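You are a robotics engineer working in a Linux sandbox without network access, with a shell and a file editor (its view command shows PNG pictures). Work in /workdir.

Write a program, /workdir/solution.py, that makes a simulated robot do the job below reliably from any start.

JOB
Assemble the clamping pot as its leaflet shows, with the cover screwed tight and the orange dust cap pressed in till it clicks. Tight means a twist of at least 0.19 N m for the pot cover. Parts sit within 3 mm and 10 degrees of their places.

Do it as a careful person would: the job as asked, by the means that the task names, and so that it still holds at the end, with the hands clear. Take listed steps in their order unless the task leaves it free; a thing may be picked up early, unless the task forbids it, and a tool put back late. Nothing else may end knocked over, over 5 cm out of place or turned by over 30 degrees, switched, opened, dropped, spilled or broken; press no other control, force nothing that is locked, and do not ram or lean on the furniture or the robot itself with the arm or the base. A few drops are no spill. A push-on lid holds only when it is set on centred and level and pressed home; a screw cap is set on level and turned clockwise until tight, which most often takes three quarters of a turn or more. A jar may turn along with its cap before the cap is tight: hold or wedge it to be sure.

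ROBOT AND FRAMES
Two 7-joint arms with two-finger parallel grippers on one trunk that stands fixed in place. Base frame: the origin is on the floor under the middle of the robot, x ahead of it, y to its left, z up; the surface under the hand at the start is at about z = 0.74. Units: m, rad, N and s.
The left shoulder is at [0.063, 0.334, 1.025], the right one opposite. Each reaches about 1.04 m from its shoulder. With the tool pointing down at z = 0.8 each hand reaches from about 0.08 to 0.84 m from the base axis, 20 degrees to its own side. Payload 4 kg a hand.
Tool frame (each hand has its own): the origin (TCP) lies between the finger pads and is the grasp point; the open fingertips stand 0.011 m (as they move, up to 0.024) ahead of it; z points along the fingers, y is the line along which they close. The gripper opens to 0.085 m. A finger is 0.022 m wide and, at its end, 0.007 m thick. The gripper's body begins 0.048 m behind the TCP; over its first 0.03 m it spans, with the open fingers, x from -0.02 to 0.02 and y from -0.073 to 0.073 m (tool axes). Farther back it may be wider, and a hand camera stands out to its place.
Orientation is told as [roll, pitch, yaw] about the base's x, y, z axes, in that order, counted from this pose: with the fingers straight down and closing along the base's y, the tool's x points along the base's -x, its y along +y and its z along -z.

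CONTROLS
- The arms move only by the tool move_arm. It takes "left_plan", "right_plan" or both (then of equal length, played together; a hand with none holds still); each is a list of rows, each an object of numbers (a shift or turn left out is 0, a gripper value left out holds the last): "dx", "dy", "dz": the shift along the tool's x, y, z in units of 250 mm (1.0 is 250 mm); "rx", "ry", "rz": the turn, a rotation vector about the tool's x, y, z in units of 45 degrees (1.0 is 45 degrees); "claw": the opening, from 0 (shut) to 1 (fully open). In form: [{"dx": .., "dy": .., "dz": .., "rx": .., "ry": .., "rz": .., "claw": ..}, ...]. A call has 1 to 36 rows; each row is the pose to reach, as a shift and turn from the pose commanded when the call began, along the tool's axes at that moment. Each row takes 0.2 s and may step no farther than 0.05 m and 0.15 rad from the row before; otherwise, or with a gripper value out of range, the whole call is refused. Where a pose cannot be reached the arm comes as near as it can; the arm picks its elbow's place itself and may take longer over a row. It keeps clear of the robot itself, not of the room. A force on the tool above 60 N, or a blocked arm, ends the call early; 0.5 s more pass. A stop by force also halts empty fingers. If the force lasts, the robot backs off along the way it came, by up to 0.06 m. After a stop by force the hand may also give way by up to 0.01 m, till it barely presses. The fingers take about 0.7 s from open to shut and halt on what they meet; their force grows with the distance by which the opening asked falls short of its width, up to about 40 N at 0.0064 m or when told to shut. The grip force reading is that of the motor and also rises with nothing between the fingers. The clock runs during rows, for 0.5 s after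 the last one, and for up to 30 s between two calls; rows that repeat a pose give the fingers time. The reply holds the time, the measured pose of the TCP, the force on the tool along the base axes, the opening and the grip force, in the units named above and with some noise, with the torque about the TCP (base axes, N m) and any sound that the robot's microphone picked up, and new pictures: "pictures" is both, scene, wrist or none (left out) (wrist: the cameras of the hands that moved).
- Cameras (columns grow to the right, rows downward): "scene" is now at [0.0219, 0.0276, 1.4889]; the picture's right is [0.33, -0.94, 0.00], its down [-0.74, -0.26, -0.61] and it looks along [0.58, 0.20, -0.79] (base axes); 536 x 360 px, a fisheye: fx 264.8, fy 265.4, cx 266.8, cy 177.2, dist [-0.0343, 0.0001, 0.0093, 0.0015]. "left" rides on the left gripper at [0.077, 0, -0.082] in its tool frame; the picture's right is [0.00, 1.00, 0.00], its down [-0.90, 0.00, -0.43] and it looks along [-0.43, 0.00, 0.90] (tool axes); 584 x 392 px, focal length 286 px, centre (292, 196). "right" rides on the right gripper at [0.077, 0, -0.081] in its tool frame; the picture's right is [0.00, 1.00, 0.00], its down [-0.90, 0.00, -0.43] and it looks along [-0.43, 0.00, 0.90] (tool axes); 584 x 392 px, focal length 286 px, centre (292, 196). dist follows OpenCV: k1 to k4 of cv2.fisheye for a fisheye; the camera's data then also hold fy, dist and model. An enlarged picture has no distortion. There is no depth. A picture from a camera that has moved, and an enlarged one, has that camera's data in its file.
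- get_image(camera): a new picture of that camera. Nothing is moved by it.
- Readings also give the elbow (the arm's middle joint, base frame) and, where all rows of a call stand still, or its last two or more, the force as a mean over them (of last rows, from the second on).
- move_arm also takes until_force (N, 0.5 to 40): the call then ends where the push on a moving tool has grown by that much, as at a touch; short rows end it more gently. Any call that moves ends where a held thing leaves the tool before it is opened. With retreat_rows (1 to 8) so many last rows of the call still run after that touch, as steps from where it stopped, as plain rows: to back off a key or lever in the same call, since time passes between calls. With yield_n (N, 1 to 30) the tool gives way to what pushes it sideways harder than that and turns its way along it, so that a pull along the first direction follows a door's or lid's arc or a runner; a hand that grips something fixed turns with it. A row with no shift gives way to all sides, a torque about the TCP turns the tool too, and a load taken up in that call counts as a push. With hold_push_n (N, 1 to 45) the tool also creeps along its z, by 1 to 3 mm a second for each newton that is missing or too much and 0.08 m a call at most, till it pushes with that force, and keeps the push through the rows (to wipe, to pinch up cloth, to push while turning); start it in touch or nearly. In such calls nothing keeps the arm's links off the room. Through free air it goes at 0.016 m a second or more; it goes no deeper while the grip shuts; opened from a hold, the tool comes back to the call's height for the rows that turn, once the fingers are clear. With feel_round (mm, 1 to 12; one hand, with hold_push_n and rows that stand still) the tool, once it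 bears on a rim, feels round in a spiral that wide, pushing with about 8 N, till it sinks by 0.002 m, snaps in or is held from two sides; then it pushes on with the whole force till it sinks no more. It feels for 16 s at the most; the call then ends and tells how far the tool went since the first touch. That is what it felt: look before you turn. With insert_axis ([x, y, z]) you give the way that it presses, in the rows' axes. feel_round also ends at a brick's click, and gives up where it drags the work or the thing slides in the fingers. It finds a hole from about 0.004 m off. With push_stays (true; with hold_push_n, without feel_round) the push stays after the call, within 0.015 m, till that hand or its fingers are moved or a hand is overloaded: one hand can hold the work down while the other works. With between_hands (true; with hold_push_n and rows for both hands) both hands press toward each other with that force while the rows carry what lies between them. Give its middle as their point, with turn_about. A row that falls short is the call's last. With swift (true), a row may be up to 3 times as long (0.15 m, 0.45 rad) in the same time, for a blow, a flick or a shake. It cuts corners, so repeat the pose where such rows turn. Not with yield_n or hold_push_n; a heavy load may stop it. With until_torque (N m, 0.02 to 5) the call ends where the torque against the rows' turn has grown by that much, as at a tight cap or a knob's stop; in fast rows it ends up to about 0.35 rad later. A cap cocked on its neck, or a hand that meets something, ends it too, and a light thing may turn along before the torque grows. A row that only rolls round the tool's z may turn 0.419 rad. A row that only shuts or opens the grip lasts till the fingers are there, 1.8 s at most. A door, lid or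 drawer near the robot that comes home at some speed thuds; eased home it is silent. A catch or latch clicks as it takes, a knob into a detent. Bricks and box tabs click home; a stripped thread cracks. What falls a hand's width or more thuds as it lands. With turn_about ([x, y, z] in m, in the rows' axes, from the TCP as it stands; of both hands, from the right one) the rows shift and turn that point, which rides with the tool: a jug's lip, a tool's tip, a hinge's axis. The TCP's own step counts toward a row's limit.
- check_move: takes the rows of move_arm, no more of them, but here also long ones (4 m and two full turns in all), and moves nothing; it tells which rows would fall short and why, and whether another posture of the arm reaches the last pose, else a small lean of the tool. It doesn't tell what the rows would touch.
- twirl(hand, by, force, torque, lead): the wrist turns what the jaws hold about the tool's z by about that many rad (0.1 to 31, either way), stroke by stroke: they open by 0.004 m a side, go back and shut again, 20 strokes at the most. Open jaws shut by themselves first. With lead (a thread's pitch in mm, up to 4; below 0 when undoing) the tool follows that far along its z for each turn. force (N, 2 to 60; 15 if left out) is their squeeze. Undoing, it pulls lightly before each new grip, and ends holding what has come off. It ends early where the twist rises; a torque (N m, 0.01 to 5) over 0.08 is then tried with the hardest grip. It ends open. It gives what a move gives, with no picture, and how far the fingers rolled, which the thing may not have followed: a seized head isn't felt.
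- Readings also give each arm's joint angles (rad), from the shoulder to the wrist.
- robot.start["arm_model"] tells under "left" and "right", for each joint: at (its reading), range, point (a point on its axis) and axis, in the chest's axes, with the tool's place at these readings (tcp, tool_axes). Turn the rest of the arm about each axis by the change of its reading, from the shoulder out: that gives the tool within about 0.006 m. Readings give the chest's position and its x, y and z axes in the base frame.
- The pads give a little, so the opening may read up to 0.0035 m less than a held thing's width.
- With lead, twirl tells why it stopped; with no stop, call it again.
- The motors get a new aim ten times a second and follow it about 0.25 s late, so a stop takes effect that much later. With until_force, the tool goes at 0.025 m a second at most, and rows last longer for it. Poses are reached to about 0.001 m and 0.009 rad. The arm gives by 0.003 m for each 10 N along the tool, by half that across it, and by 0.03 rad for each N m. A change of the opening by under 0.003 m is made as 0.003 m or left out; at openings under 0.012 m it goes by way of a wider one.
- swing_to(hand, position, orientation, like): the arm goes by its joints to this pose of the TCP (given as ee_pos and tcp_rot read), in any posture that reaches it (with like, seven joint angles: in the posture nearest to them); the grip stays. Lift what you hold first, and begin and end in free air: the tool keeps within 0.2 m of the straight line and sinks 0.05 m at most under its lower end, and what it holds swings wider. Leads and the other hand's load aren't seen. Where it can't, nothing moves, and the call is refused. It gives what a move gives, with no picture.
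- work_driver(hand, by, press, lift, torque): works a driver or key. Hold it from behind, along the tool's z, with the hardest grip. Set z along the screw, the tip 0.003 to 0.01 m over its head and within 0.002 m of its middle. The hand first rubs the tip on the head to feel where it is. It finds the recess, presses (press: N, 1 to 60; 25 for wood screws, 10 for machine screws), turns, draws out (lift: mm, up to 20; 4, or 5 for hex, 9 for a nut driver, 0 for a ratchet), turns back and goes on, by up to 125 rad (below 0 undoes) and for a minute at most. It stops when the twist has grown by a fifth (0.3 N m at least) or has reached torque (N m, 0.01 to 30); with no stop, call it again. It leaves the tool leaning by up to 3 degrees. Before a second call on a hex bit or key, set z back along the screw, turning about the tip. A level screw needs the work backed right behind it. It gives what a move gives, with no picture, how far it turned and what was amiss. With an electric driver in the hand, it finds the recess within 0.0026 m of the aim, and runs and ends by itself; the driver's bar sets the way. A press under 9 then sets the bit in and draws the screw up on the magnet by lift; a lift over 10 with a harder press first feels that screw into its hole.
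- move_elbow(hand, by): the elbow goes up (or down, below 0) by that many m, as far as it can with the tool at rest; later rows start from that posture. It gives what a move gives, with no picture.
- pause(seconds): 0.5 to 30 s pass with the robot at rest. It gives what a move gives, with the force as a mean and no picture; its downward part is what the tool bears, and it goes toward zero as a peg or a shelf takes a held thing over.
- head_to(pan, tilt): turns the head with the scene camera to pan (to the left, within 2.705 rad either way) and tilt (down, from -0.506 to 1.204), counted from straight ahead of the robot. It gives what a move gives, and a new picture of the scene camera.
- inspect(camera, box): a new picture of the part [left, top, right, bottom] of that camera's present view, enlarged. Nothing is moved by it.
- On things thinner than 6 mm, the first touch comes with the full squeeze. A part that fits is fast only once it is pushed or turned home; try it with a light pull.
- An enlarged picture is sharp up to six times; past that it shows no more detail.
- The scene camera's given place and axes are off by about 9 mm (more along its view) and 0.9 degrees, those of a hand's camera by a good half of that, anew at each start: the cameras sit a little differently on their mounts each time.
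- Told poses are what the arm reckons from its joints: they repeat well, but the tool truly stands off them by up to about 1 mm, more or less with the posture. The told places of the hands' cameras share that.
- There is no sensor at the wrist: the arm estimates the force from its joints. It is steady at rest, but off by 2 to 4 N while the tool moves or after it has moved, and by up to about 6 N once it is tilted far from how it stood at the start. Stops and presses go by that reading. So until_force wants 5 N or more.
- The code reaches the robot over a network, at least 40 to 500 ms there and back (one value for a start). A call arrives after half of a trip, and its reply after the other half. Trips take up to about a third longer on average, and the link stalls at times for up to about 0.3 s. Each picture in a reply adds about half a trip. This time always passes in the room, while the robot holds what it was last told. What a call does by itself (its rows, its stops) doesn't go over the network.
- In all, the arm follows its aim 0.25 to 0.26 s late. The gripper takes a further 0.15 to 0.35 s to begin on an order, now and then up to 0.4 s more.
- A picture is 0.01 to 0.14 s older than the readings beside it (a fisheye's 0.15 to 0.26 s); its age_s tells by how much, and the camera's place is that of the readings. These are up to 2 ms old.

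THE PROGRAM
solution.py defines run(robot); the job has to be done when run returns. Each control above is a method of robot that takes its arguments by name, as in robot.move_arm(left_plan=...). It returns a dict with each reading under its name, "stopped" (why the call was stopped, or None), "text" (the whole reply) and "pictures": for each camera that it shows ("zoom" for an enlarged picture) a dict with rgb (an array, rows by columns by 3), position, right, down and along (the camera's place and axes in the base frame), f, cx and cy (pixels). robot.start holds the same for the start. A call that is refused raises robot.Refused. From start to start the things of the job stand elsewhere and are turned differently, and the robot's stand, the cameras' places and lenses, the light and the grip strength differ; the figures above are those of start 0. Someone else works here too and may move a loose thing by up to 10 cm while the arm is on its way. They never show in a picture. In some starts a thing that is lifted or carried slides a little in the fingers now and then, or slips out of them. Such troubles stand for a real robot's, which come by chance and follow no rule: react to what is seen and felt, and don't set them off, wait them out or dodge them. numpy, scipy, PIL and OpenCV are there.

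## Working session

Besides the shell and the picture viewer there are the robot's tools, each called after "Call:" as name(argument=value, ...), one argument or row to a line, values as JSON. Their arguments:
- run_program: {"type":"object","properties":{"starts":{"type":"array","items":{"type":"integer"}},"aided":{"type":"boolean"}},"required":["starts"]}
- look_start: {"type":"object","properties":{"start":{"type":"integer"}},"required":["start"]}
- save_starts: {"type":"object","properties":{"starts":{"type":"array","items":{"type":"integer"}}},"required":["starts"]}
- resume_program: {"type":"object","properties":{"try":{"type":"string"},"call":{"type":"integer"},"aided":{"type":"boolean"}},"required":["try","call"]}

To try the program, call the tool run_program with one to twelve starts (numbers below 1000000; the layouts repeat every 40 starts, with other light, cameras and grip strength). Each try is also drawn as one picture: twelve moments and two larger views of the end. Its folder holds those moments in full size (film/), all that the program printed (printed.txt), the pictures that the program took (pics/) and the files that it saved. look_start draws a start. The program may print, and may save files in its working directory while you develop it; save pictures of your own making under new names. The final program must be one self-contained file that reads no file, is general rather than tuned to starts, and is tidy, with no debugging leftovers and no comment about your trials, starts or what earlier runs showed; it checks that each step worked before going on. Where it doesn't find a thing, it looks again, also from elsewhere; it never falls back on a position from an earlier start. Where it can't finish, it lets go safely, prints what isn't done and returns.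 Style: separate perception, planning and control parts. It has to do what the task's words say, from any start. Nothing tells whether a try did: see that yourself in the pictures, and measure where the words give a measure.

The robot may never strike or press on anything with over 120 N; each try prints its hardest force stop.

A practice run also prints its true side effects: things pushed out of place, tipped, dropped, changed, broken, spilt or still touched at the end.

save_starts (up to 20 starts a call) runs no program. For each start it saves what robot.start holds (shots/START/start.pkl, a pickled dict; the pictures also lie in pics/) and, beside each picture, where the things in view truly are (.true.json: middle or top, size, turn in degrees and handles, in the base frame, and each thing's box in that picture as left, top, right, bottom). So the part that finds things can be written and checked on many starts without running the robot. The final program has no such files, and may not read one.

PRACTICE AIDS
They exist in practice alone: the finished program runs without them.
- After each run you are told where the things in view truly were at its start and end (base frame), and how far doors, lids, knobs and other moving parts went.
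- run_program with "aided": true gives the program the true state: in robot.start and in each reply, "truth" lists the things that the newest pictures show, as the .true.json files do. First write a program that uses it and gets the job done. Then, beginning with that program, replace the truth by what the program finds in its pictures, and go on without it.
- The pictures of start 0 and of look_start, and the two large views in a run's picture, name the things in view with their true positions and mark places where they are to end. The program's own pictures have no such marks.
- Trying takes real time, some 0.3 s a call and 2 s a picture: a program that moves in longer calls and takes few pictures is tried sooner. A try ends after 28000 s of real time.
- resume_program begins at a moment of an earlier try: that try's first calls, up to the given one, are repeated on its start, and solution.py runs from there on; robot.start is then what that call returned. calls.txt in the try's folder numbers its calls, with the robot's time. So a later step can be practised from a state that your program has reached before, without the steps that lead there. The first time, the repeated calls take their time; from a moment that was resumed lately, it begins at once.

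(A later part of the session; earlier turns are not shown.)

```bash
cd /workdir && cat src/30_planning.py | sed -n '1,420p'
```

```text
# ======================================================================================
# Planning: reach, clearance, grips and ways
# ======================================================================================

UPPER_ARM, FOREARM, WRIST_TO_TCP = 0.4208, 0.3143, 0.3095
FULL_OPENING = 0.085
FINGER_HALF_WIDTH = 11 * MM


class Reach:
    """What one arm can do with its elbow up. `barred` lists places to which its wrist didn't get."""

    def __init__(self, shoulder):
        self.shoulder, self.barred = shoulder, []

    def wrist(self, tool):
        """Where the wrist is, counted from the shoulder."""
        return tool.p - WRIST_TO_TCP * tool.axis - self.shoulder

    def azimuth(self, point):
        return bearing(point - self.shoulder)

    def posture(self, tool):
        """Distance from shoulder to wrist, and the three wrist angles, for a pose of the tool."""
        span = self.wrist(tool)
        stretch = float(np.linalg.norm(span))
        droop = np.arccos(np.clip((stretch**2 + FOREARM**2 - UPPER_ARM**2) / (2 * stretch * FOREARM), -1, 1))
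        slope = np.arcsin(span[2] / stretch) - droop
        forearm = np.cos(slope) * heading(bearing(span)) + np.sin(slope) * UP
        hinge, level = unit(cross(forearm, tool.axis)), heading(bearing(span) + np.pi / 2)
        swivel = np.arctan2(cross(level, hinge) @ forearm, level @ hinge)
        roll = np.arctan2(cross(hinge, tool.R[:, 1]) @ tool.axis, -tool.R[:, 1] @ hinge)
        return stretch, swivel, np.arccos(np.clip(forearm @ tool.axis, -1, 1)), roll

    def strain(self, tool, headroom=0.07):
        """How awkward it is to hold a pose and to rise from it; infinite where that can't be done."""
        _, swivel, bend, roll = self.posture(tool)
        wrist = self.wrist(tool)
        stretch, across = np.linalg.norm(wrist + UP * headroom), -bearing(wrist) * np.sign(self.shoulder[1])
        placed_well = np.hypot(*wrist[:2]) > 0.28 and stretch < 0.722 and across < 1.3
        turned_well = 0.35 < bend < 1.85 and abs(roll) < 2.55 and abs(swivel) < 1.9
        if not (placed_well and turned_well) or any(np.linalg.norm(wrist - place) < 0.04 for place in self.barred):
            return np.inf
        return 20 * max(stretch - 0.68, 0) + 4 * max(across - 1.1, 0) + 0.12 * roll**2 + 0.3 * swivel**2


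def tip_ahead(width):
    """How far the fingertips stand ahead of the TCP at an opening."""
    return np.sqrt(0.05715**2 - (width / 2 - 0.0055) ** 2) - 0.0326


# Cross sections of a finger (mm): distance from its tip, thickness, half width.
FINGER = [(0, 7.2, 11), (2.5, 7.4, 11), (5, 7.8, 11), (7.5, 10.5, 11), (10, 13.5, 11), (14, 15.5, 11),
          (20, 16.5, 11), (28, 18, 12), (38, 22, 13), (48, 32, 14), (58, 34, 20)]
# Cross sections of the body, the wrist and the camera (mm, tool axes): half sides, z and middle.
HAND_BODY = [((20, 73), -48, (0, 0)), ((40, 73), -78, (0, 0)), ((42, 48), -120, (0, 0)), ((47, 47), -170, (0, 0)),
             ((50, 50), -230, (0, 0)), ((65, 65), -310, (0, 0)), ((22, 28), -74, (80, 0)), ((26, 28), -112, (86, 0))]


@cache
def hand_points(opening, grip):
    """Points on the hand, in the tool's axes, as it closes from `opening` to `grip`."""
    sections = [rectangle(half, z, at, 7)[0] for half, z, at in HAND_BODY]
    for back, thickness, half_width in FINGER:
        for side in (-1, 1):
            at = 0, side * (opening / MM + thickness) / 2
            sections.append(rectangle((half_width, thickness / 2), tip_ahead(grip) / MM - back, at, 4)[0])
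    return np.vstack(sections)


def clearance(solids, tools, points, enough):
    """For each pose of the tool, the room (up to `enough`) round points that ride with it.

    All that lies under a solid counts as solid, so a pose with room can be reached from straight
    above. Room above a solid counts double, as heights are known best and felt for.
    """
    world = np.array([tool.apply(points) for tool in tools])
    room = np.minimum(2 * (world[..., 2].min(1) - TABLE_TOP), enough)
    lowest, middle = world[..., 2].min(0), world.mean((0, 1))
    spread = np.linalg.norm((world - middle)[..., :2], axis=-1).max(0)
    for solid in solids:
        near = world[:, (lowest < solid.high + enough) & (spread + enough > solid.aside(middle))]
        if near.size:
            aside, above = solid.aside(near), 2 * (near[..., 2] - solid.high)
            apart = np.hypot(np.maximum(aside, 0), np.maximum(above, 0)) + np.minimum(np.maximum(aside, above), 0)
            room = np.minimum(room, apart.min(1))
    return room


class Grip(NamedTuple):
    """A way to hold a part: the poses of the tool that give it, and what speaks against it."""

    cost: float
    opening: float
    tools: list


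class Move(NamedTuple):
    """One arm takes a part at `pick` and lets it go at `goal`, with the tool at `place`.

    With no `opening`, the shut fingers push the part there instead.
    `replan` gives the same errand anew for that arm, once the part has been measured better.
    """

    merit: float
    arm: "Arm"
    seen: Sighting
    opening: float
    pick: Pose
    place: Pose
    goal: Pose
    replan: Callable
    final: bool = False


YAWS = np.arange(36) * np.pi / 18
PITCHES = np.arange(-5, 6) * 0.15
LEAST_ROOM = 0.7 * MM
STEEP_PITCH = np.radians(60)
LOW_SIGHT = np.radians(66)
CLOTH_OPENING = 0.045
# The fingertips' way with a fold of cloth (mm, beyond the ball and up): pinch, sweep out, lift, draw back, lay down.
CLOTH_WAY = [(-8, 0), (-26, 0), (-26, 25), (37, 25), (37, 5)]


def openings(part):
    """Openings before a grip, with their costs."""
    margins = [(0, 10), (1.0, 6), (2.0, 4)] if part.small else [(0, 15), (1.2, 8)]
    return [(cost, part.grip + margin * MM) for cost, margin in margins]


def grips_from_above(seen):
    """Grips across a part whose axis points more or less up, cheapest first."""
    part, pose = seen.part, seen.pose
    upright = Pose(pose.p, turn(arc_between(UP, pose.axis * np.sign(pose.axis[2]))))
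    asides = (0, 3, -3, 6, -6, 8, -8, 10, -10) if part.small else (0,)
    priced = []
    for (cost, opening), (tips, shallow), pitch, aside in product(openings(part), part.tips.items(), PITCHES, asides):
        lowest_corner = tips * MM - (FINGER_HALF_WIDTH - aside * MM * np.sign(pitch)) * abs(np.sin(pitch))
        off_middle = abs((-tips if part is BALL else 4) * np.sin(pitch) - aside)
        deep_enough = part is not BALL or -tips * np.cos(pitch) > 2.4
        if lowest_corner > part.ledge + 0.4 * MM and off_middle < 8.2 and deep_enough:
            priced.append((cost + shallow + 5 * abs(pitch) + 0.2 * off_middle, opening, tips, pitch, aside))
    for cost, opening, tips, pitch, aside in sorted(priced):
        back = Pose([aside * MM, 0, -tip_ahead(part.grip)])
        yield Grip(cost, opening, [upright @ Pose(UP * tips * MM, attitude(yaw, pitch)) @ back for yaw in YAWS])


def grips_of_lying(seen):
    """Grips straight down on a lying spring, cheapest first."""
    yaws = bearing(seen.pose.axis) + np.array([0, np.pi])
    choices = product(openings(SPRING), (-3, -1), (0, 0.2, -0.2, 0.4, -0.4), (0, 5, -5, 10, -10))
    priced = [(cost + 0.6 * (tips + 3) + 5 * abs(pitch) + 0.15 * abs(aside), opening, tips, pitch, aside)
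              for (cost, opening), tips, pitch, aside in choices]
    for cost, opening, tips, pitch, aside in sorted(priced):
        back = Pose([aside * MM, 0, -tip_ahead(SPRING.grip)])
        yield Grip(cost, opening, [Pose(seen.pose.p + UP * tips * MM, attitude(yaw, pitch)) @ back for yaw in yaws])


def grips_to_raise(seen):
    """Slanting grips on one end of a lying spring, from which the hand can stand it on the other."""
    corner = Pose([FINGER_HALF_WIDTH, 0, -tip_ahead(SPRING.grip)])
    yaws = bearing(seen.pose.axis) + np.array([0, np.pi])
    tools = [Pose(seen.pose.p + 5 * MM * heading(yaw) - 4.3 * MM * UP, attitude(yaw, STEEP_PITCH)) for yaw in yaws]
    yield Grip(0.0, SPRING.grip + 10 * MM, [tool @ corner for tool in tools])


def grips_on_head(seen):
    """Slanting grips on a fallen dust cap, with one corner of the fingertips close to its flange."""
    axes, yaw = turn(arc_between(UP, seen.pose.axis)), bearing(seen.pose.axis)
    pads = [Pose([side * (FINGER_HALF_WIDTH - 4.2 * MM), 0, 4.2 * MM - tip_ahead(CAP.grip)]) for side in (-1, 1)]
    for slant, height in [(0.5, 7), (0.75, 7), (1.0, 7), (1.25, 7), (1.55, 7), (1.85, 8.5)]:
        head, leans = seen.pose.apply(UP * height * MM), [attitude(yaw, -slant), attitude(yaw + np.pi, slant)]
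        yield Grip(slant, CAP.grip + 15 * MM, [Pose(head, axes @ lean) @ pad for lean, pad in zip(leans, pads)])


# For a fallen part: the grips that stand it up, and those that lay it down elsewhere.
FALLEN_GRIPS = {SPRING: (grips_to_raise, grips_of_lying), CAP: (grips_on_head, grips_on_head)}


def goal_poses(seen, pick, target):
    """The poses that a part gripped at `pick` may take at a target, turned about the vertical."""
    axis = seen.pose.axis
    if target.tilt > np.pi / 4:
        swung = turn(UP * (bearing(target.axis) - bearing(axis))) @ seen.pose.R
        axes = turn(arc_between(swung[:, 2], target.axis)) @ swung
        return [Pose(target.p, turn(UP * yaw) @ axes) for yaw in ((0, np.pi) if seen.part is SPRING else (0,))]
    if seen.part is SPRING and axis @ pick.axis > 0:
        axis = -axis
    axes = turn(arc_between(axis, target.axis)) @ seen.pose.R
    if seen.part is CAGE:
        return [Pose(target.p, turn(UP * yaw) @ target.R) for yaw in YAWS[::12]]
    return [Pose(target.p, turn(UP * yaw) @ axes) for yaw in YAWS]


def approach_effort(bench, arm, tool):
    """The cost of bringing an arm to a grip; one like a grip that has missed costs more."""
    return 0.25 * angle_between(arm.aim.R, tool.R) + 0.8 * arm.parked + 3 * bench.misses_like(tool)


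def plan_transfer(bench, arms, seen, target, grips):
    """The best move that takes a part to a target with one of these grips, or None."""
    solids, part, best = bench.solids(without=seen), seen.part, None

    def rate(arm, tools, points, enough, effort):
        merits = np.array([-arm.reach.strain(tool) - effort(tool) for tool in tools])
        able = np.flatnonzero(np.isfinite(merits))
        if len(able):
            room = clearance(solids, [tools[k] for k in able], points, enough)
            merits[able] += np.where(room < LEAST_ROOM, -np.inf, (room - enough) / MM)
        return merits

    arms = [arm for arm in arms if max(gap(arm.reach.shoulder, p) for p in (seen.pose.p, target.p)) < 0.92]
    for grip in grips(seen):
        if best and best.merit > -grip.cost - 0.5:
            break
        points = hand_points(grip.opening, part.grip)
        for arm in arms:
            picks = rate(arm, grip.tools, points, 4 * MM, lambda tool: approach_effort(bench, arm, tool))
            for k in np.argsort(-picks)[: 8 if part is CAGE else 1]:
                if not np.isfinite(picks[k]):
                    break
                pick = grip.tools[k]
                goals, hold = goal_poses(seen, pick, target), seen.pose.inverse() @ pick
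                parting = hand_points(parting_width(part), part.grip)
                places = rate(arm, [goal @ hold for goal in goals], parting, 3 * MM,
                              lambda tool: 0.1 * angle_between(pick.R, tool.R))
                merit, goal = picks[k] + places.max() - grip.cost, goals[places.argmax()]
                if np.isfinite(merit) and (best is None or merit > best.merit):
                    replan = partial(plan_transfer, bench, [arm], seen, target, grips)
                    best = Move(merit, arm, seen, grip.opening, pick, goal @ hold, goal, replan)
    return best


def parting_width(part):
    """How far the fingers open to let a part go."""
    return part.grip + (6 if part.small else 10) * MM


def free_spots(bench, arms, seen):
    """Places on the board with room round them and in reach of both arms, best first."""
    x, y = np.meshgrid(np.arange(-0.15, 0.1, 0.02), np.arange(-0.28, 0.29, 0.02))
    spots = bench.base.apply(np.stack([x.ravel(), y.ravel(), 0 * x.ravel()], axis=1))
    slab, *solids = bench.solids(without=seen)
    room = np.min([-slab.aside(spots) + 0.01] + [solid.aside(spots) for solid in solids], axis=0) - seen.part.radius
    far = np.max([np.linalg.norm((spots - arm.reach.shoulder)[:, :2], axis=1) for arm in arms], axis=0)
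    carried = np.linalg.norm(spots - seen.pose.p, axis=1)
    merits, chosen = np.minimum(room, 0.05) - 0.4 * np.maximum(far - 0.67, 0) - 0.02 * carried, []
    for k in np.argsort(-merits):
        if len(chosen) < 6 and room[k] > 0.012 and all(gap(spots[k], spot) > 0.05 for spot in chosen):
            chosen.append(spots[k])
    return chosen


def plan_set_aside(bench, arms, seen, grips, seat=None, least=-np.inf):
    """A move that stands a part on a free spot, from which one more can take it to a given seat.

    Both moves must have more than the `least` merit.
    """
    for spot in free_spots(bench, arms, seen):
        move = plan_transfer(bench, arms, seen, Pose(spot + UP * seen.part.half_height), grips)
        onward = plan_onward(bench, arms, seen, move.goal, seat) if move and seat else move
        if onward and min(move.merit, onward.merit) > least:
            return move
    return None


def plan_put_down(bench, arm, held):
    """Where a held part can be put down safely, standing or lying as it is nearest to."""
    pose = held.pose
    axes = pose.R if held.lies else turn(arc_between(pose.axis * np.sign(pose.axis[2]), UP)) @ pose.R
    return Pose(free_spots(bench, [arm], held)[0] + UP * held.part.stance(axes), axes)


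def plan_onward(bench, arms, seen, pose, seat):
    """The move to the seat that would follow once a part stands at `pose`."""
    there = Sighting(seen.part, pose)
    return plan_transfer(bench.with_moved(seen, there), arms, there, seat, grips_from_above)


def plan_raising(bench, arms, seen, seat):
    """A move that stands a fallen part up, or first lays it where and how that can be done."""
    part, (to_raise, to_lay) = seen.part, FALLEN_GRIPS[seen.part]
    if part is CAP or (abs(seen.pose.p[2] - SPRING.radius - BOARD_TOP) < 2 * MM and seen.pose.tilt > 1.5):
        move = plan_set_aside(bench, arms, seen, to_raise, seat)
        if move and move.merit > -6:
            return move
    for spot in free_spots(bench, arms, seen):
        options = []
        for yaw in YAWS[:18:2] if part is SPRING else YAWS[::3]:
            axes = tipped(FALLEN_TILTS[part][0], yaw)
            there = Sighting(part, Pose(spot + UP * part.stance(axes), axes))
            raising = plan_set_aside(bench.with_moved(seen, there), arms, there, to_raise)
            if raising and raising.merit > -5:
                options.append((raising.merit, there.pose))
        for _, pose in sorted(options, key=lambda option: -option[0]):
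            move = plan_transfer(bench, arms, seen, pose, to_lay)
            if move:
                return move
    return None


def lanes_into_the_open(bench, seen):
    """Straight lanes, as rows of points, along which a small part can roll to where it has room."""
    level = bench.support(seen.pose.p, seen.part)
    walls = [solid for solid in bench.solids(without=seen) if solid.high > level + 2 * MM]
    for yaw in bench.base.yaw + YAWS:
        lane = seen.pose.p + np.arange(0, 0.14, 5 * MM)[:, None] * heading(yaw)
        room = np.min([wall.aside(lane) for wall in walls], axis=0) - seen.part.radius
        end = np.argmax(room > 0.016)
        if end and room[:end].min() > -1.5 * MM and bench.support(lane[end], seen.part) == level:
            yield lane[: end + 1]


def plan_push(bench, arms, seen):
    """A move that pushes a small part that is hemmed in out into the open, or None."""
    solids, options, best = bench.solids(without=seen), [], None
    leading_corner = Pose([FINGER_HALF_WIDTH, 0, tip_ahead(0.0)])
    for lane, arm, lean in product(lanes_into_the_open(bench, seen), arms, (0, 0.2, 0.4)):
        yaw = bearing(lane[-1] - lane[0])
        for aside, tips in product(range(-4, 5), (-3, -1, 1)):
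            behind = turn(UP * yaw) @ [-seen.part.half_height - (5 + 10 * lean) * MM, aside * MM, tips * MM]
            hand = Pose(behind, attitude(yaw + np.pi, -lean)) @ leading_corner.inverse()
            first, last = hand.shifted(lane[0]), hand.shifted(lane[-1])
            cost = max(map(arm.reach.strain, (first, last))) + approach_effort(bench, arm, first)
            options.append((cost + 4 * lean + 0.1 * (len(lane) + abs(aside) + tips), arm, hand, lane))
    for cost, arm, hand, lane in sorted(options, key=lambda option: option[0]):
        if np.isinf(cost) or best and best.merit > -cost:
            break
        tools = [hand.shifted(point) for point in lane]
        room = clearance(solids, tools, hand_points(0.0, 0.0), 2.5 * MM).min()
        merit = (room - 2.5 * MM) / MM - cost
        if room > LEAST_ROOM and (best is None or merit > best.merit):
            replan = partial(plan_push, bench, [arm], seen)
            best = Move(merit, arm, seen, 0.0, tools[0], tools[-1], Pose(lane[-1], seen.pose.R), replan)
    return best


def plan_uncovering(bench, arms, point, yaw):
    """An arm and the way of its tool to take a fold of cloth, which is open against `yaw`, off a ball; or None."""
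    solids, tips, options = bench.solids(clutter=False), Pose([0, 0, tip_ahead(0.0)]), []
    for lean, arm, side in product(np.arange(0.3, 0.9, 0.1), arms, (-1, 1)):
        axes = turn(-lean * heading(yaw + np.pi / 2)) @ attitude(yaw + side * np.pi / 2)
        pinch = Pose(point, axes).raised(MM + 0.03 * np.sin(lean)) @ tips.inverse()
        way = [pinch.shifted((beyond * heading(yaw) + up * UP) * MM) for beyond, up in CLOTH_WAY]
        options.append((max(map(arm.reach.strain, way)) + 4 * lean + 0.5 * arm.parked, arm, way))
    for cost, arm, way in sorted(options, key=lambda option: option[0]):
        if np.isfinite(cost) and clearance(solids, way[:1], hand_points(CLOTH_OPENING, 0.0), MM)[0] > LEAST_ROOM:
            return arm, way
    return None


def plan_next_move(bench, arms, seen, seat):
    """The next move on a part's way to its seat; that may be to clear another part off it."""
    riders = bench.riders(seen)
    if not riders:
        if seen.lies:
            move = plan_raising(bench, arms, seen, seat)
        else:
            move = plan_transfer(bench, arms, seen, seat, grips_from_above)
            if move is None and seen.part is BALL:
                # Let go a little higher, a ball leaves the hand room to lean towards a far pocket.
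                seat = seat.raised(1.5 * MM)
                move = plan_transfer(bench, arms, seen, seat, grips_from_above)
            if move is None or move.merit < -5:
                relay = plan_set_aside(bench, arms, seen, grips_from_above, seat, move.merit + 2 if move else -np.inf)
                if relay:
                    return relay
            move = move and move._replace(final=True)
        if (seen.part is BALL or seen.part.small and seen.lies) and (move is None or move.merit < -9):
            move = plan_push(bench, arms, seen) or move
        if move:
            return move
    for other in riders or bench.neighbours(seen):
        if other.lies:
            move = plan_raising(bench, arms, other, None)
        else:
            move = plan_set_aside(bench, arms, other, grips_from_above)
        if move:
            return move
    return None


def tool_for(goal, tool, held, part):
    """The pose of the tool nearest in attitude to `tool` that brings a held part to its goal."""
    axes = turn(arc_between(tool.R @ held.axis, goal.axis)) @ tool.R
    if part is CAGE:
        axes = turn(UP * wrap(goal.yaw - bearing(axes @ held.R[:, 0]), 2 * np.pi / 3)) @ axes
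    return Pose(goal.p - axes @ held.p, axes)


def plan_view(arm, solids, point, distance, yaw, slant, pitch):
    """A pose of the tool from which its camera sees a point, `slant` short of the tool's axis, or None.

    The tool leans where the point is far or near, and keeps farther off where things are in the way.
    """
    points = hand_points(FULL_OPENING, FULL_OPENING)
    for farther, lean in product((0, 0.03, 0.06), sorted(np.arange(-8, 13) * 0.06, key=abs)):
        axes = turn(-lean * heading(arm.reach.azimuth(point) + np.pi / 2)) @ attitude(yaw, pitch)
        sight = axes @ [-np.sin(slant), 0, np.cos(slant)]
        tool = Pose(point - (distance + farther) * sight - axes @ arm.mount.p, axes)
        if np.isfinite(arm.reach.strain(tool, 0.02)) and clearance(solids, [tool], points, 0.02)[0] > 0.015:
            return tool
    return None


def plan_low_view(arms, solids, point, yaw):
    """An arm and a pose of its tool from which its camera sees a point from low down, looking towards `yaw`."""
    points, options = hand_points(FULL_OPENING, FULL_OPENING), []
    sight = np.sin(LOW_SIGHT) * heading(yaw) - np.cos(LOW_SIGHT) * UP
    for arm, lean, aside, twist in product(arms, np.arange(0.2, 1.1, 0.15), (-0.8, -0.4, 0, 0.4, 0.8), YAWS[::2]):
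        axes = turn(-lean * heading(yaw + aside + np.pi / 2)) @ attitude(twist)
        column, row = arm.lens.pixels(sight @ axes @ arm.mount.R) / arm.lens.size
        if 0.17 < column < 0.83 and 0.17 < row < 0.45:
            for distance in (0.22, 0.26, 0.3, 0.35):
                tool = Pose(point - distance * sight - axes @ arm.mount.p, axes)
                options.append((arm.reach.strain(tool) + 10 * distance + 0.5 * arm.parked, arm, tool))
    for cost, arm, tool in sorted(options, key=lambda option: option[0]):
        if np.isfinite(cost) and clearance(solids, [tool], points, 0.02)[0] > 0.015:
            return arm, tool
```

```bash
cd /workdir && ls -la --time-style=+%H:%M dev | awk '{print $6,$5,$7}' | tr '\n' ';'; echo; for f in dev/e*.py; do echo "== $f: $(head -c 420 $f | tr '\n' '~')"; done; ls runs | grep -E 'start(5|45|85)$|start5_|resume' | tr '\n' ' '; ls *.md 2>/dev/null
```

```text
  ;00:18 4096 .;19:03 4096 ..;15:00 200 allv.sh;06:39 4040 arm0.py;06:59 1844 base.py;07:05 8908 cal.pkl;17:35 750 chk.py;06:42 2645 collect.py;06:51 273 data.py;08:19 1736 e1.py;11:37 2271 e10.py;11:55 2078 e11.py;12:33 2428 e12.py;13:04 668 e13.py;15:01 1258 e14.py;15:48 178 e15.py;15:57 208 e16.py;16:34 1045 e17.py;22:11 731 e18.py;09:31 1276 e2.py;09:56 586 e3.py;09:59 758 e4.py;10:34 1496 e5.py;10:55 2040 e6.py;10:44 1365 e7.py;11:42 1957 e8.py;11:07 1773 e9.py;07:48 562 ed.py;10:07 232 imports.py;09:13 897 inh.py;09:13 475 last.py;20:19 1413 mk_resume.py;09:33 984 reach.py;07:27 1737 rv.py;06:42 284 show.py;23:56 1487 t_431.py;23:41 866 t_431b.py;23:42 1328 t_431c.py;00:18 601 t_431d.py;22:08 1510 t_ball394.py;17:36 1128 t_base.py;17:36 1047 t_base2.py;17:36 1359 t_base3.py;09:59 1147 t_cap.py;13:34 1215 t_cast.py;19:32 1150 t_cov.py;19:33 1296 t_cov2.py;19:37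 1995 t_disc.py;19:59 2226 t_disc2.py;22:09 1789 t_faint.py;15:22 946 t_false.py;07:04 3134 t_find.py;23:56 1564 t_glare.py;09:14 1343 t_hand.py;15:46 1192 t_lean.py;19:57 994 t_pis.py;19:58 1881 t_pis2.py;19:58 2023 t_pis3.py;07:12 1977 t_plan.py;12:09 783 t_push.py;19:00 1854 t_relay.py;18:29 995 t_seat.py;18:30 2049 t_seat2.py;18:31 1902 t_seat3.py;09:58 5561 wrap.py;
== dev/e1.py: ~def _run(robot):~    job=Job(robot); job.prepare()~    B=_STATE['B']; off=np.r_[(B-job.bench.base.p)[:2],0]~    seen=min((s for s in job.bench.loose if s.part is BALL),key=lambda s:gap(s.pose.p,[.592,.096]))~    job.use(job.arms[1]); arm=job.arm~    def locate():~        v=arm.look(seen.pose.p,0.07); p,q=fit_pose([v],BALL,seen.pose,[3*MM,3*MM,0,0,0,0],3*MM)~        t=min((t['centre'] for t in v.rec['truth'] if t['na
== dev/e10.py: ~def _run(robot):~    job=Job(robot); job.prepare()~    B=_STATE['B']; off=np.r_[(B-job.bench.base.p)[:2],0]~    hole=job.bench.base.apply([.045,.145,.012])~    job.use(job.arms[1]); arm=job.arm~    def tr():~        v=arm.look(hole,0.12); t=min((t for t in v.rec['truth'] if t['name']=='steel ball'),key=lambda t:gap(t['centre'],hole))~        b=t['centre']-off-hole; _STATE['out']=np.linalg.norm(b)>.006~        return
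== dev/e11.py: ~def _run(robot):~    job=Job(robot); job.prepare()~    B=_STATE['B']; off=np.r_[(B-job.bench.base.p)[:2],0]~    hole=job.bench.base.apply([.045,.145,.012])~    job.use(job.arms[1]); arm=job.arm~    def tr():~        v=arm.look(hole,0.12); t=min((t for t in v.rec['truth'] if t['name']=='steel ball'),key=lambda t:gap(t['centre'],hole))~        b=t['centre']-off-hole; _STATE['out']=np.linalg.norm(b)>.006~        return
== dev/e12.py: ~def _run(robot):~    job=Job(robot); job.prepare(); job.fit_springs(); job.fit_piston(); job.fit_cage()~    B=_STATE['B']; off=np.r_[(B-job.bench.base.p)[:2],0]~    seen=min((s for s in job.bench.loose if s.part is BALL),key=lambda s:gap(s.pose.p,[.592,.096]))~    holes=[job.bench.base.apply([.045,.145+.045*k,.012]) for k in range(4)]; hole=min(holes,key=lambda h:gap(h,seen.pose.p))~    solids=job.bench.solids(witho
== dev/e13.py: ~def _run(robot):~    r=robot.r; st=r.start~    class S: pass~    o=r.pause(seconds=.5)~    def P(o): return Pose(o['left_ee_pos'],Rotation.from_euler('xyz',o['left_tcp_rot']).as_matrix()@POINTING_DOWN)~    p0=P(o); _b.print(np.round(p0.p,4),np.round(p0.R,2).tolist())~    for k in range(8):~        o=r.inspect(camera='left',box=[170,150,414,314]); t=[t for t in o.get('truth',[]) if t['name']=='steel ball' and t['cent
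== dev/e14.py: ~def plan_unc(bench, arms, seen, back=8, up=16):~    ahead, options = bearing(seen.way_in), []~    for lean, arm, side in product(np.arange(0.2, 0.8, 0.1), arms, (-1, 1)):~        axes = turn(-lean * heading(ahead + np.pi / 2)) @ attitude(ahead + side * np.pi / 2)~        pinch = Pose(seen.pose.p - back * MM * heading(ahead) + (up-6) * MM * UP, axes) @ Pose([0, 0, -tip_ahead(0.0)])~        drawn = pinch.shifted(0.045
== dev/e15.py: ~def _run(robot):~    job,_=restore(robot); job.bench.fitted=[]~    for spot in NEAR_SPOTS[2:]: job.survey(job.bench.base.apply([*spot,0]))~    job.fit_springs(); job.withdraw()~
== dev/e16.py: ~def _run(robot):~    job,_=restore(robot); P=job.bench.base.apply([.139,.192,-.002]); job.look_down(P,BALL)~    job.attempt(lambda:job.bring(BALL,job.bench.base@Pose([-.1,.1,.006])),tries=8); job.withdraw()~
== dev/e17.py: ~def _run(robot):~    job,seen=restore(robot); P=seen.pose.p; yaw=job.bench.base.yaw~    arm,(pinch,*way)=plan_uncovering(job.bench,job.arms,P,yaw); job.use(arm)~    job.travel(pinch.raised(.06),CLOTH_OPENING)~    def where(tag):~        o=robot.r.get_image(camera='left'); t=[t for t in o.get('truth',[]) if t['name']=='steel ball' and t['centre'][0]>.62]~        _b.print(tag,[_r(x['centre']-P,0) for x in t],'w%.0f'%(
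== dev/e18.py: ~def _exp(robot):~    job=Job(robot); job.prepare(); base=job.bench.base~    first=[(s.part,s.pose.p) for s in job.bench.loose]; extra=[]; n0=len(_VIEWS); fails=0~    for spot in LAST_SPOTS:~        try: job.scour(base.apply([*spot,0]),BALL)~        except Setback as e: fails+=1~        for s in job.bench.loose:~            if not any(p is s.part and gap(q,s.pose.p)<.02 for p,q in first+[(e[0],e[1]) for e in extra]):
== dev/e2.py: ~def _run(robot):~    job=Job(robot); out=[]~    for a in job.arms: a.park()~    rng=np.random.default_rng(int(abs(robot.start['left_ee_pos'][0])*1e4))~    while len(out)<350:~        arm=job.arms[rng.integers(2)]~        p=[rng.uniform(.25,.92),rng.uniform(-.55,.55),rng.uniform(.76,.9)]~        pitch=rng.choice([0,rng.uniform(-.8,.8),1.047,1.047])~        tool=Pose(p,attitude(rng.uniform(-np.pi,np.pi),pitch))~      
== dev/e3.py: ~def _run(robot):~    job=Job(robot); job.prepare()~    job.use(job.arms[0]); p=np.array([.451,-.179,.754])~    v=job.view(p,0.18,0.21); _b.print([t for t in v.rec['truth'] if 'cap' in t['name']])~    for yaw,slant in ((np.pi,.45),(np.pi/2+.3,.45),(-np.pi/2,.45),(np.pi/2+.3,-0.0)):~        with suppress(Setback): job.view(p,0.08,0.16,yaw=yaw,slant=slant,pitch=0.0)~    for lean in (.5,.9):~        t=Pose([0,0,0],attit
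== dev/e4.py: ~def _run(robot):~    job=Job(robot); job.prepare(); seat=job.bench.base@Pose([-.1,-.06,.0115])~    def stand():~        for k in range(5):~            if job.attempt(lambda: job.bring(CAP,seat)): return~    def lay(tilt,yaw,grips):~        seen=job.search(CAP)[0]; job.use(job.nearest_arm(seen.pose.p)); seen=job.look_down(seen.pose.p,CAP)[1][0]; ax=tipped(tilt,yaw)~        m=plan_transfer(job.bench,job.arms,seen,Pose
== dev/e5.py: ~def _run(robot):~    job=Job(robot); job.prepare()~    B=_STATE['B']; off=np.r_[(B-job.bench.base.p)[:2],0]~    hole=job.bench.base.apply([.045,.145,.012])~    job.use(job.arms[1]); arm=job.arm~    def tr():~        v=arm.look(hole,0.06); t=min((t for t in v.rec['truth'] if t['name']=='steel ball'),key=lambda t:gap(t['centre'],hole))~        return '#%d ball%s w%.1f g%.0f tipz%.1f F%s'%(_STATE['n'],_r(t['centre']-of
== dev/e6.py: ~def _run(robot):~    job=Job(robot); job.prepare()~    B=_STATE['B']; off=np.r_[(B-job.bench.base.p)[:2],0]~    hole=job.bench.base.apply([.045,.145,.012])~    job.use(job.arms[1]); arm=job.arm~    yaw=np.pi/2; u=heading(yaw)~    def tr():~        v=arm.look(hole,0.06); t=min((t for t in v.rec['truth'] if t['name']=='steel ball'),key=lambda t:gap(t['centre'],hole),default=None)~        e=arm.pose.apply(c)-hole; F=np
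== dev/e7.py: ~def _run(robot):~    job=Job(robot); job.prepare()~    job.use(job.arms[1]); arm=job.arm~    spot=job.bench.base.apply([-.09,.05,0])~    spot=free_spots(job.bench,job.arms,Sighting(PISTON,Pose(spot)))[0]~    for w,p,r in [(0,0,0),(0,15,0),(0,35,0),(0,-35,0),(0,0,15),(0,0,35),(0,0,-35),(0,25,25),(0,0,0),(.012,0,0),(.04,0,0)]:~        R=attitude(np.pi-.3,np.radians(p))@turn([np.radians(r),0,0])~        C=np.array([[a*
== dev/e8.py: ~def _run(robot):~    job=Job(robot); job.prepare()~    B=_STATE['B']; off=np.r_[(B-job.bench.base.p)[:2],0]~    hole=job.bench.base.apply([.045,.145,.012])~    job.use(job.arms[1]); arm=job.arm~    def tr():~        v=arm.look(hole,0.12); t=min((t for t in v.rec['truth'] if t['name']=='steel ball'),key=lambda t:gap(t['centre'],hole))~        b=t['centre']-off-hole; _STATE['out']=np.linalg.norm(b)>.006~        return
== dev/e9.py: ~def _run(robot):~    job=Job(robot); job.prepare()~    B=_STATE['B']; off=np.r_[(B-job.bench.base.p)[:2],0]~    job.use(job.arms[1]); arm=job.arm~    seen=min((s for s in job.bench.loose if s.part is BALL),key=lambda s:gap(s.pose.p,[.666,.284]))~    m=plan_set_aside(job.bench,[arm],seen,grips_from_above); job.look_down(seen.pose.p,BALL)~    job.travel(m.pick.raised(.04),.022); job.take(m); job.put(m); P=[m.goal.p]; 
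== dev/ed.py: def sub(p,a,b):~    p='/workdir/'+p; s=open(p).read(); assert s.count(a)==1,(p,s.count(a),a); open(p,'w').write(s.replace(a,b))~def cut(p,a,z,b):~    """replace from the start of a up to (not including) z; z=None: to the end"""~    p='/workdir/'+p; s=open(p).read(); assert s.count(a)==1,(p,s.count(a),a); i=s.index(a); j=len(s) if z is None else s.index(z,i+1)~    open(p,'w').write(s[:i]+b+s[j:])~G,K,V,F,P,C,J,W='src/
011_start5 015_start5 016_start5 019_start5 020_start5 021_start5 035_start5 036_start5 037_start5 038_start5 039_start5 040_start5 041_start5 042_start5 043_start45 044_start45 045_start5 046_start5 047_start5 048_start5 050_start5 051_start5 
```

```bash
cd /workdir && cat src/40_control.py; cat dev/mk_resume.py; cat build.sh
```

```text
# ======================================================================================
# Control: one arm with its gripper and camera
# ======================================================================================


class Setback(Exception):
    """A step went wrong in a way that allows another try."""


class Cramped(Setback):
    """An arm didn't get to a pose."""


class Unfinished(Exception):
    """The job can't be brought to its end."""


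class Arm:
    """Moves an arm in the bench's coordinates, which differ from its own by a small offset."""

    def __init__(self, robot, side):
        self.robot, self.side, self.reading = robot, side, robot.start
        self.sign = 1.0 if side == "left" else -1.0
        self.offset, self.skew, self.gains = np.zeros(3), Pose(), np.ones(3)
        self.aim, self.parked, self.heard = self.pose, False, ""
        chest = Pose(robot.start["chest position"], np.transpose(robot.start["chest axes"]))
        self.reach = Reach(chest.apply(robot.start["arm_model"][side]["point"][1]))
        self.lens = View(robot.start["pictures"][side])
        self.mount = self.pose.inverse() @ self.lens.camera
        rest = self.reach.shoulder + [0.27, 0.23 * self.sign, 0.0]
        self.rest = Pose(rest, attitude(self.reach.azimuth(rest) + np.pi))

    def read(self, name):
        return self.reading[f"{self.side}_{name}"]

    @property
    def pose(self):
        axes = Rotation.from_euler("xyz", self.read("tcp_rot")).as_matrix() @ POINTING_DOWN
        return Pose(self.read("ee_pos") - self.offset, axes)

    @property
    def width(self):
        return self.read("width")

    def call(self, control, **arguments):
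        """Runs one of the robot's controls and keeps its readings."""
        try:
            self.reading, self.parked = getattr(self.robot, control)(**arguments), False
        except self.robot.Refused as refusal:
            raise Setback(f"{control} was refused: {refusal}") from refusal
        self.heard += self.reading.get("heard", "")
        return self.reading["stopped"]

    def play(self, poses, width=None, **options):
        """Takes the tool through poses, one a row. Returns why it was stopped, or None."""
        while poses:
            rows = []
            for pose in poses[:36]:
                step = self.aim.inverse() @ pose
                spin = Rotation.from_matrix(step.R).as_rotvec()
                if np.linalg.norm(spin) > 2.9:
                    break
                row = dict(zip(("dx", "dy", "dz", "rx", "ry", "rz"), np.r_[step.p / 0.25, spin / (np.pi / 4)].tolist()))
                rows.append(row if width is None else {**row, "claw": float(min(width / FULL_OPENING, 1.0))})
            stopped = self.call("move_arm", **{f"{self.side}_plan": rows}, **options)
            self.aim, poses = poses[len(rows) - 1], poses[len(rows) :]
            if stopped:
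                self.aim = self.pose
                if "left the tool" in stopped:
                    raise Setback("the part slipped out of the fingers")
                return stopped
            astray = np.linalg.norm(self.aim.p - self.pose.p) > 0.012 or angle_between(self.aim.R, self.pose.R) > 0.06
            if astray and not options:
                self.reach.barred = self.reach.barred[-2:] + [self.reach.wrist(self.aim)]
                self.aim = self.pose
                raise Cramped(f"the {self.side} arm fell short")
        return None

    def follow(self, poses, width=None):
        """Goes through free air from pose to pose and comes to rest at the last."""
        stopped = self.play(poses + poses[-1:] * 2, width)
        if stopped:
            raise Setback(f"the {self.side} arm was {stopped}")
        self.aim = self.pose

    def go(self, goal, step=0.01, width=None):
        self.follow(between(self.reach, self.aim, goal, step), width)

    def home_in(self, goal):
        """Makes up for what is left between the tool and a goal close by."""
        for _ in range(3):
            apart = np.linalg.norm(self.pose.apply([0, 0, 0.03]) - goal.apply([0, 0, 0.03]))
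            if apart < 0.3 * MM and angle_between(self.pose.R, goal.R) < 0.01:
                break
            self.go(goal)

    def feel_to(self, z, step, force):
        """Takes the tool straight down or up to a height, unless a force holds it. Returns whether one does."""
        line = self.aim
        for _ in range(4):
            before = self.aim.p[2]
            if not self.play(between(self.reach, self.aim, line.at_height(z), step), until_force=force):
                return False
            self.aim = line.at_height(self.pose.p[2])
            if abs(before - self.aim.p[2]) < 0.4 * MM:
                break
        return True

    def set_fingers(self, width):
        """Opens or shuts the fingers where they are, without pressing up or down."""
        self.play([self.aim.at_height(self.pose.p[2])] * 3, width)

    def shut_slowly(self):
        """Shuts the fingers by small steps, which ease a ball out of their way instead of flicking it."""
        for width in np.arange(self.width - 3 * MM, 0.011, -3 * MM):
            self.play([self.aim.at_height(self.pose.p[2])], width)
        self.set_fingers(0.0)

    def twirl(self, by, torque):
        """Turns a threaded part until the twist rises to a torque. Returns how far, or None if it doesn't rise."""
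        rolled, per_call, lead = 0.0, float(np.clip(by, -12, 12)), float(np.sign(by)) * THREAD_PITCH_MM
        while rolled < abs(by):
            stopped = self.call("twirl", hand=self.side, by=per_call, force=30, torque=torque, lead=lead)
            self.aim = self.pose
            rolled += max(abs(self.reading["fingers rolled"]), 2.0)
            if stopped:
                return rolled if "torque asked for" in stopped else None
        return None

    def rise(self, by, step=0.01):
        self.go(self.aim.raised(by), step)

    def park(self):
        """Brings the empty hand to rest beside the robot, with the arm in its plain posture."""
        joints = [-self.sign * self.reach.azimuth(self.rest.p), 0.0, 0.0, 2.0, 0.0, 1.1, 0.0]
        orientation = Rotation.from_matrix(self.rest.R @ POINTING_DOWN).as_euler("xyz")
        position = self.rest.p + self.offset
        self.call("swing_to", hand=self.side, position=position.tolist(), orientation=orientation.tolist(), like=joints)
        self.aim, self.parked = self.pose, True

    def look(self, point, field):
        """An enlarged picture that spans `field` across at a point."""
        seen = (self.pose @ self.mount @ self.skew).local(point)
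        half = np.clip(field / 2 * self.lens.focal[0] / seen[2], self.lens.size[0] / 12, self.lens.size[0] / 2)
        half = half * self.lens.size / self.lens.size[0]
        middle = np.clip(self.lens.pixels(seen), half, self.lens.size - half)
        box = np.r_[middle - half, middle + half].astype(int).tolist()
        view = View(self.robot.inspect(camera=self.side, box=box)["pictures"]["zoom"], self.gains)
        view.camera = (view.camera @ self.skew).shifted(-self.offset)
        return view
"""python dev/mk_resume.py RUN exp.py : builds solution.py with the state of an earlier try at its tucked-ball look"""
import sys,re,os
a,b=sys.argv[1].split('_'); L=open('/workdir/runs/%03d_start%s/log.txt'%(int(a),b)).read().split('\n')
cal=[[eval(x) for x in re.findall(r'\[.*?\]',l)] for l in L if ' cal ' in l][-2:]
by=[l for l in L if 'board yaw' in l][0]; yaw=float(by.split('yaw')[1].split()[0]); off=eval(re.search(r'\[.*?\]',by).group(0))
t=([l for l in L if 'tucked (' in l]+['#0 [0,0,0]']*2)[1]; n=int(re.search(r'#(\d+)',t).group(1)); p=eval(re.search(r'\[.*?\]',t).group(0))
src=f'''
def restore(robot):
    robot.start=dict(robot.start,pictures={{k:robot.get_image(camera=k)['pictures'][k] for k in ('left','right')}})
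    job=Job(robot); cal={cal}
    job.bench=Bench(Pose(np.array(cal[0][2])*MM,turn(UP*{yaw})),[Prism(0.,.27,0.,(.05,.23),(.27,-.17))])
    job.bench.fitted=[Sighting(CAGE,job.bench.base@CAGE_SEAT)]
    job.bench.loose=[]
    job.arms[1].offset=np.array({off})*MM
    for arm,c in zip(job.arms,cal):
        arm.skew=Pose(np.array(c[0])*MM,turn(np.array(c[1])*MM)); arm.aim=arm.pose; arm.parked=gap(arm.pose.p,arm.rest.p)<.03
        if not arm.parked: job.arm=arm
    return job,Sighting(BALL,Pose(job.bench.base.p+np.array({p})*MM))
'''
os.system('cd /workdir && ./build.sh >/dev/null')
open('/workdir/solution.py','a').write(src+open(sys.argv[2]).read()); print('resume at',n)
#!/bin/bash
cd /workdir
{ cat src/00_header.py dev/imports.py; for f in src/[1-9]*.py; do [ $f = src/10_geometry.py ] && printf '\n' || printf '\n\n'; cat $f; done; [ "$1" = final ] || cat dev/wrap.py; } > solution.py
python -c "import ast;ast.parse(open('/workdir/solution.py').read())" && wc -l solution.py
```

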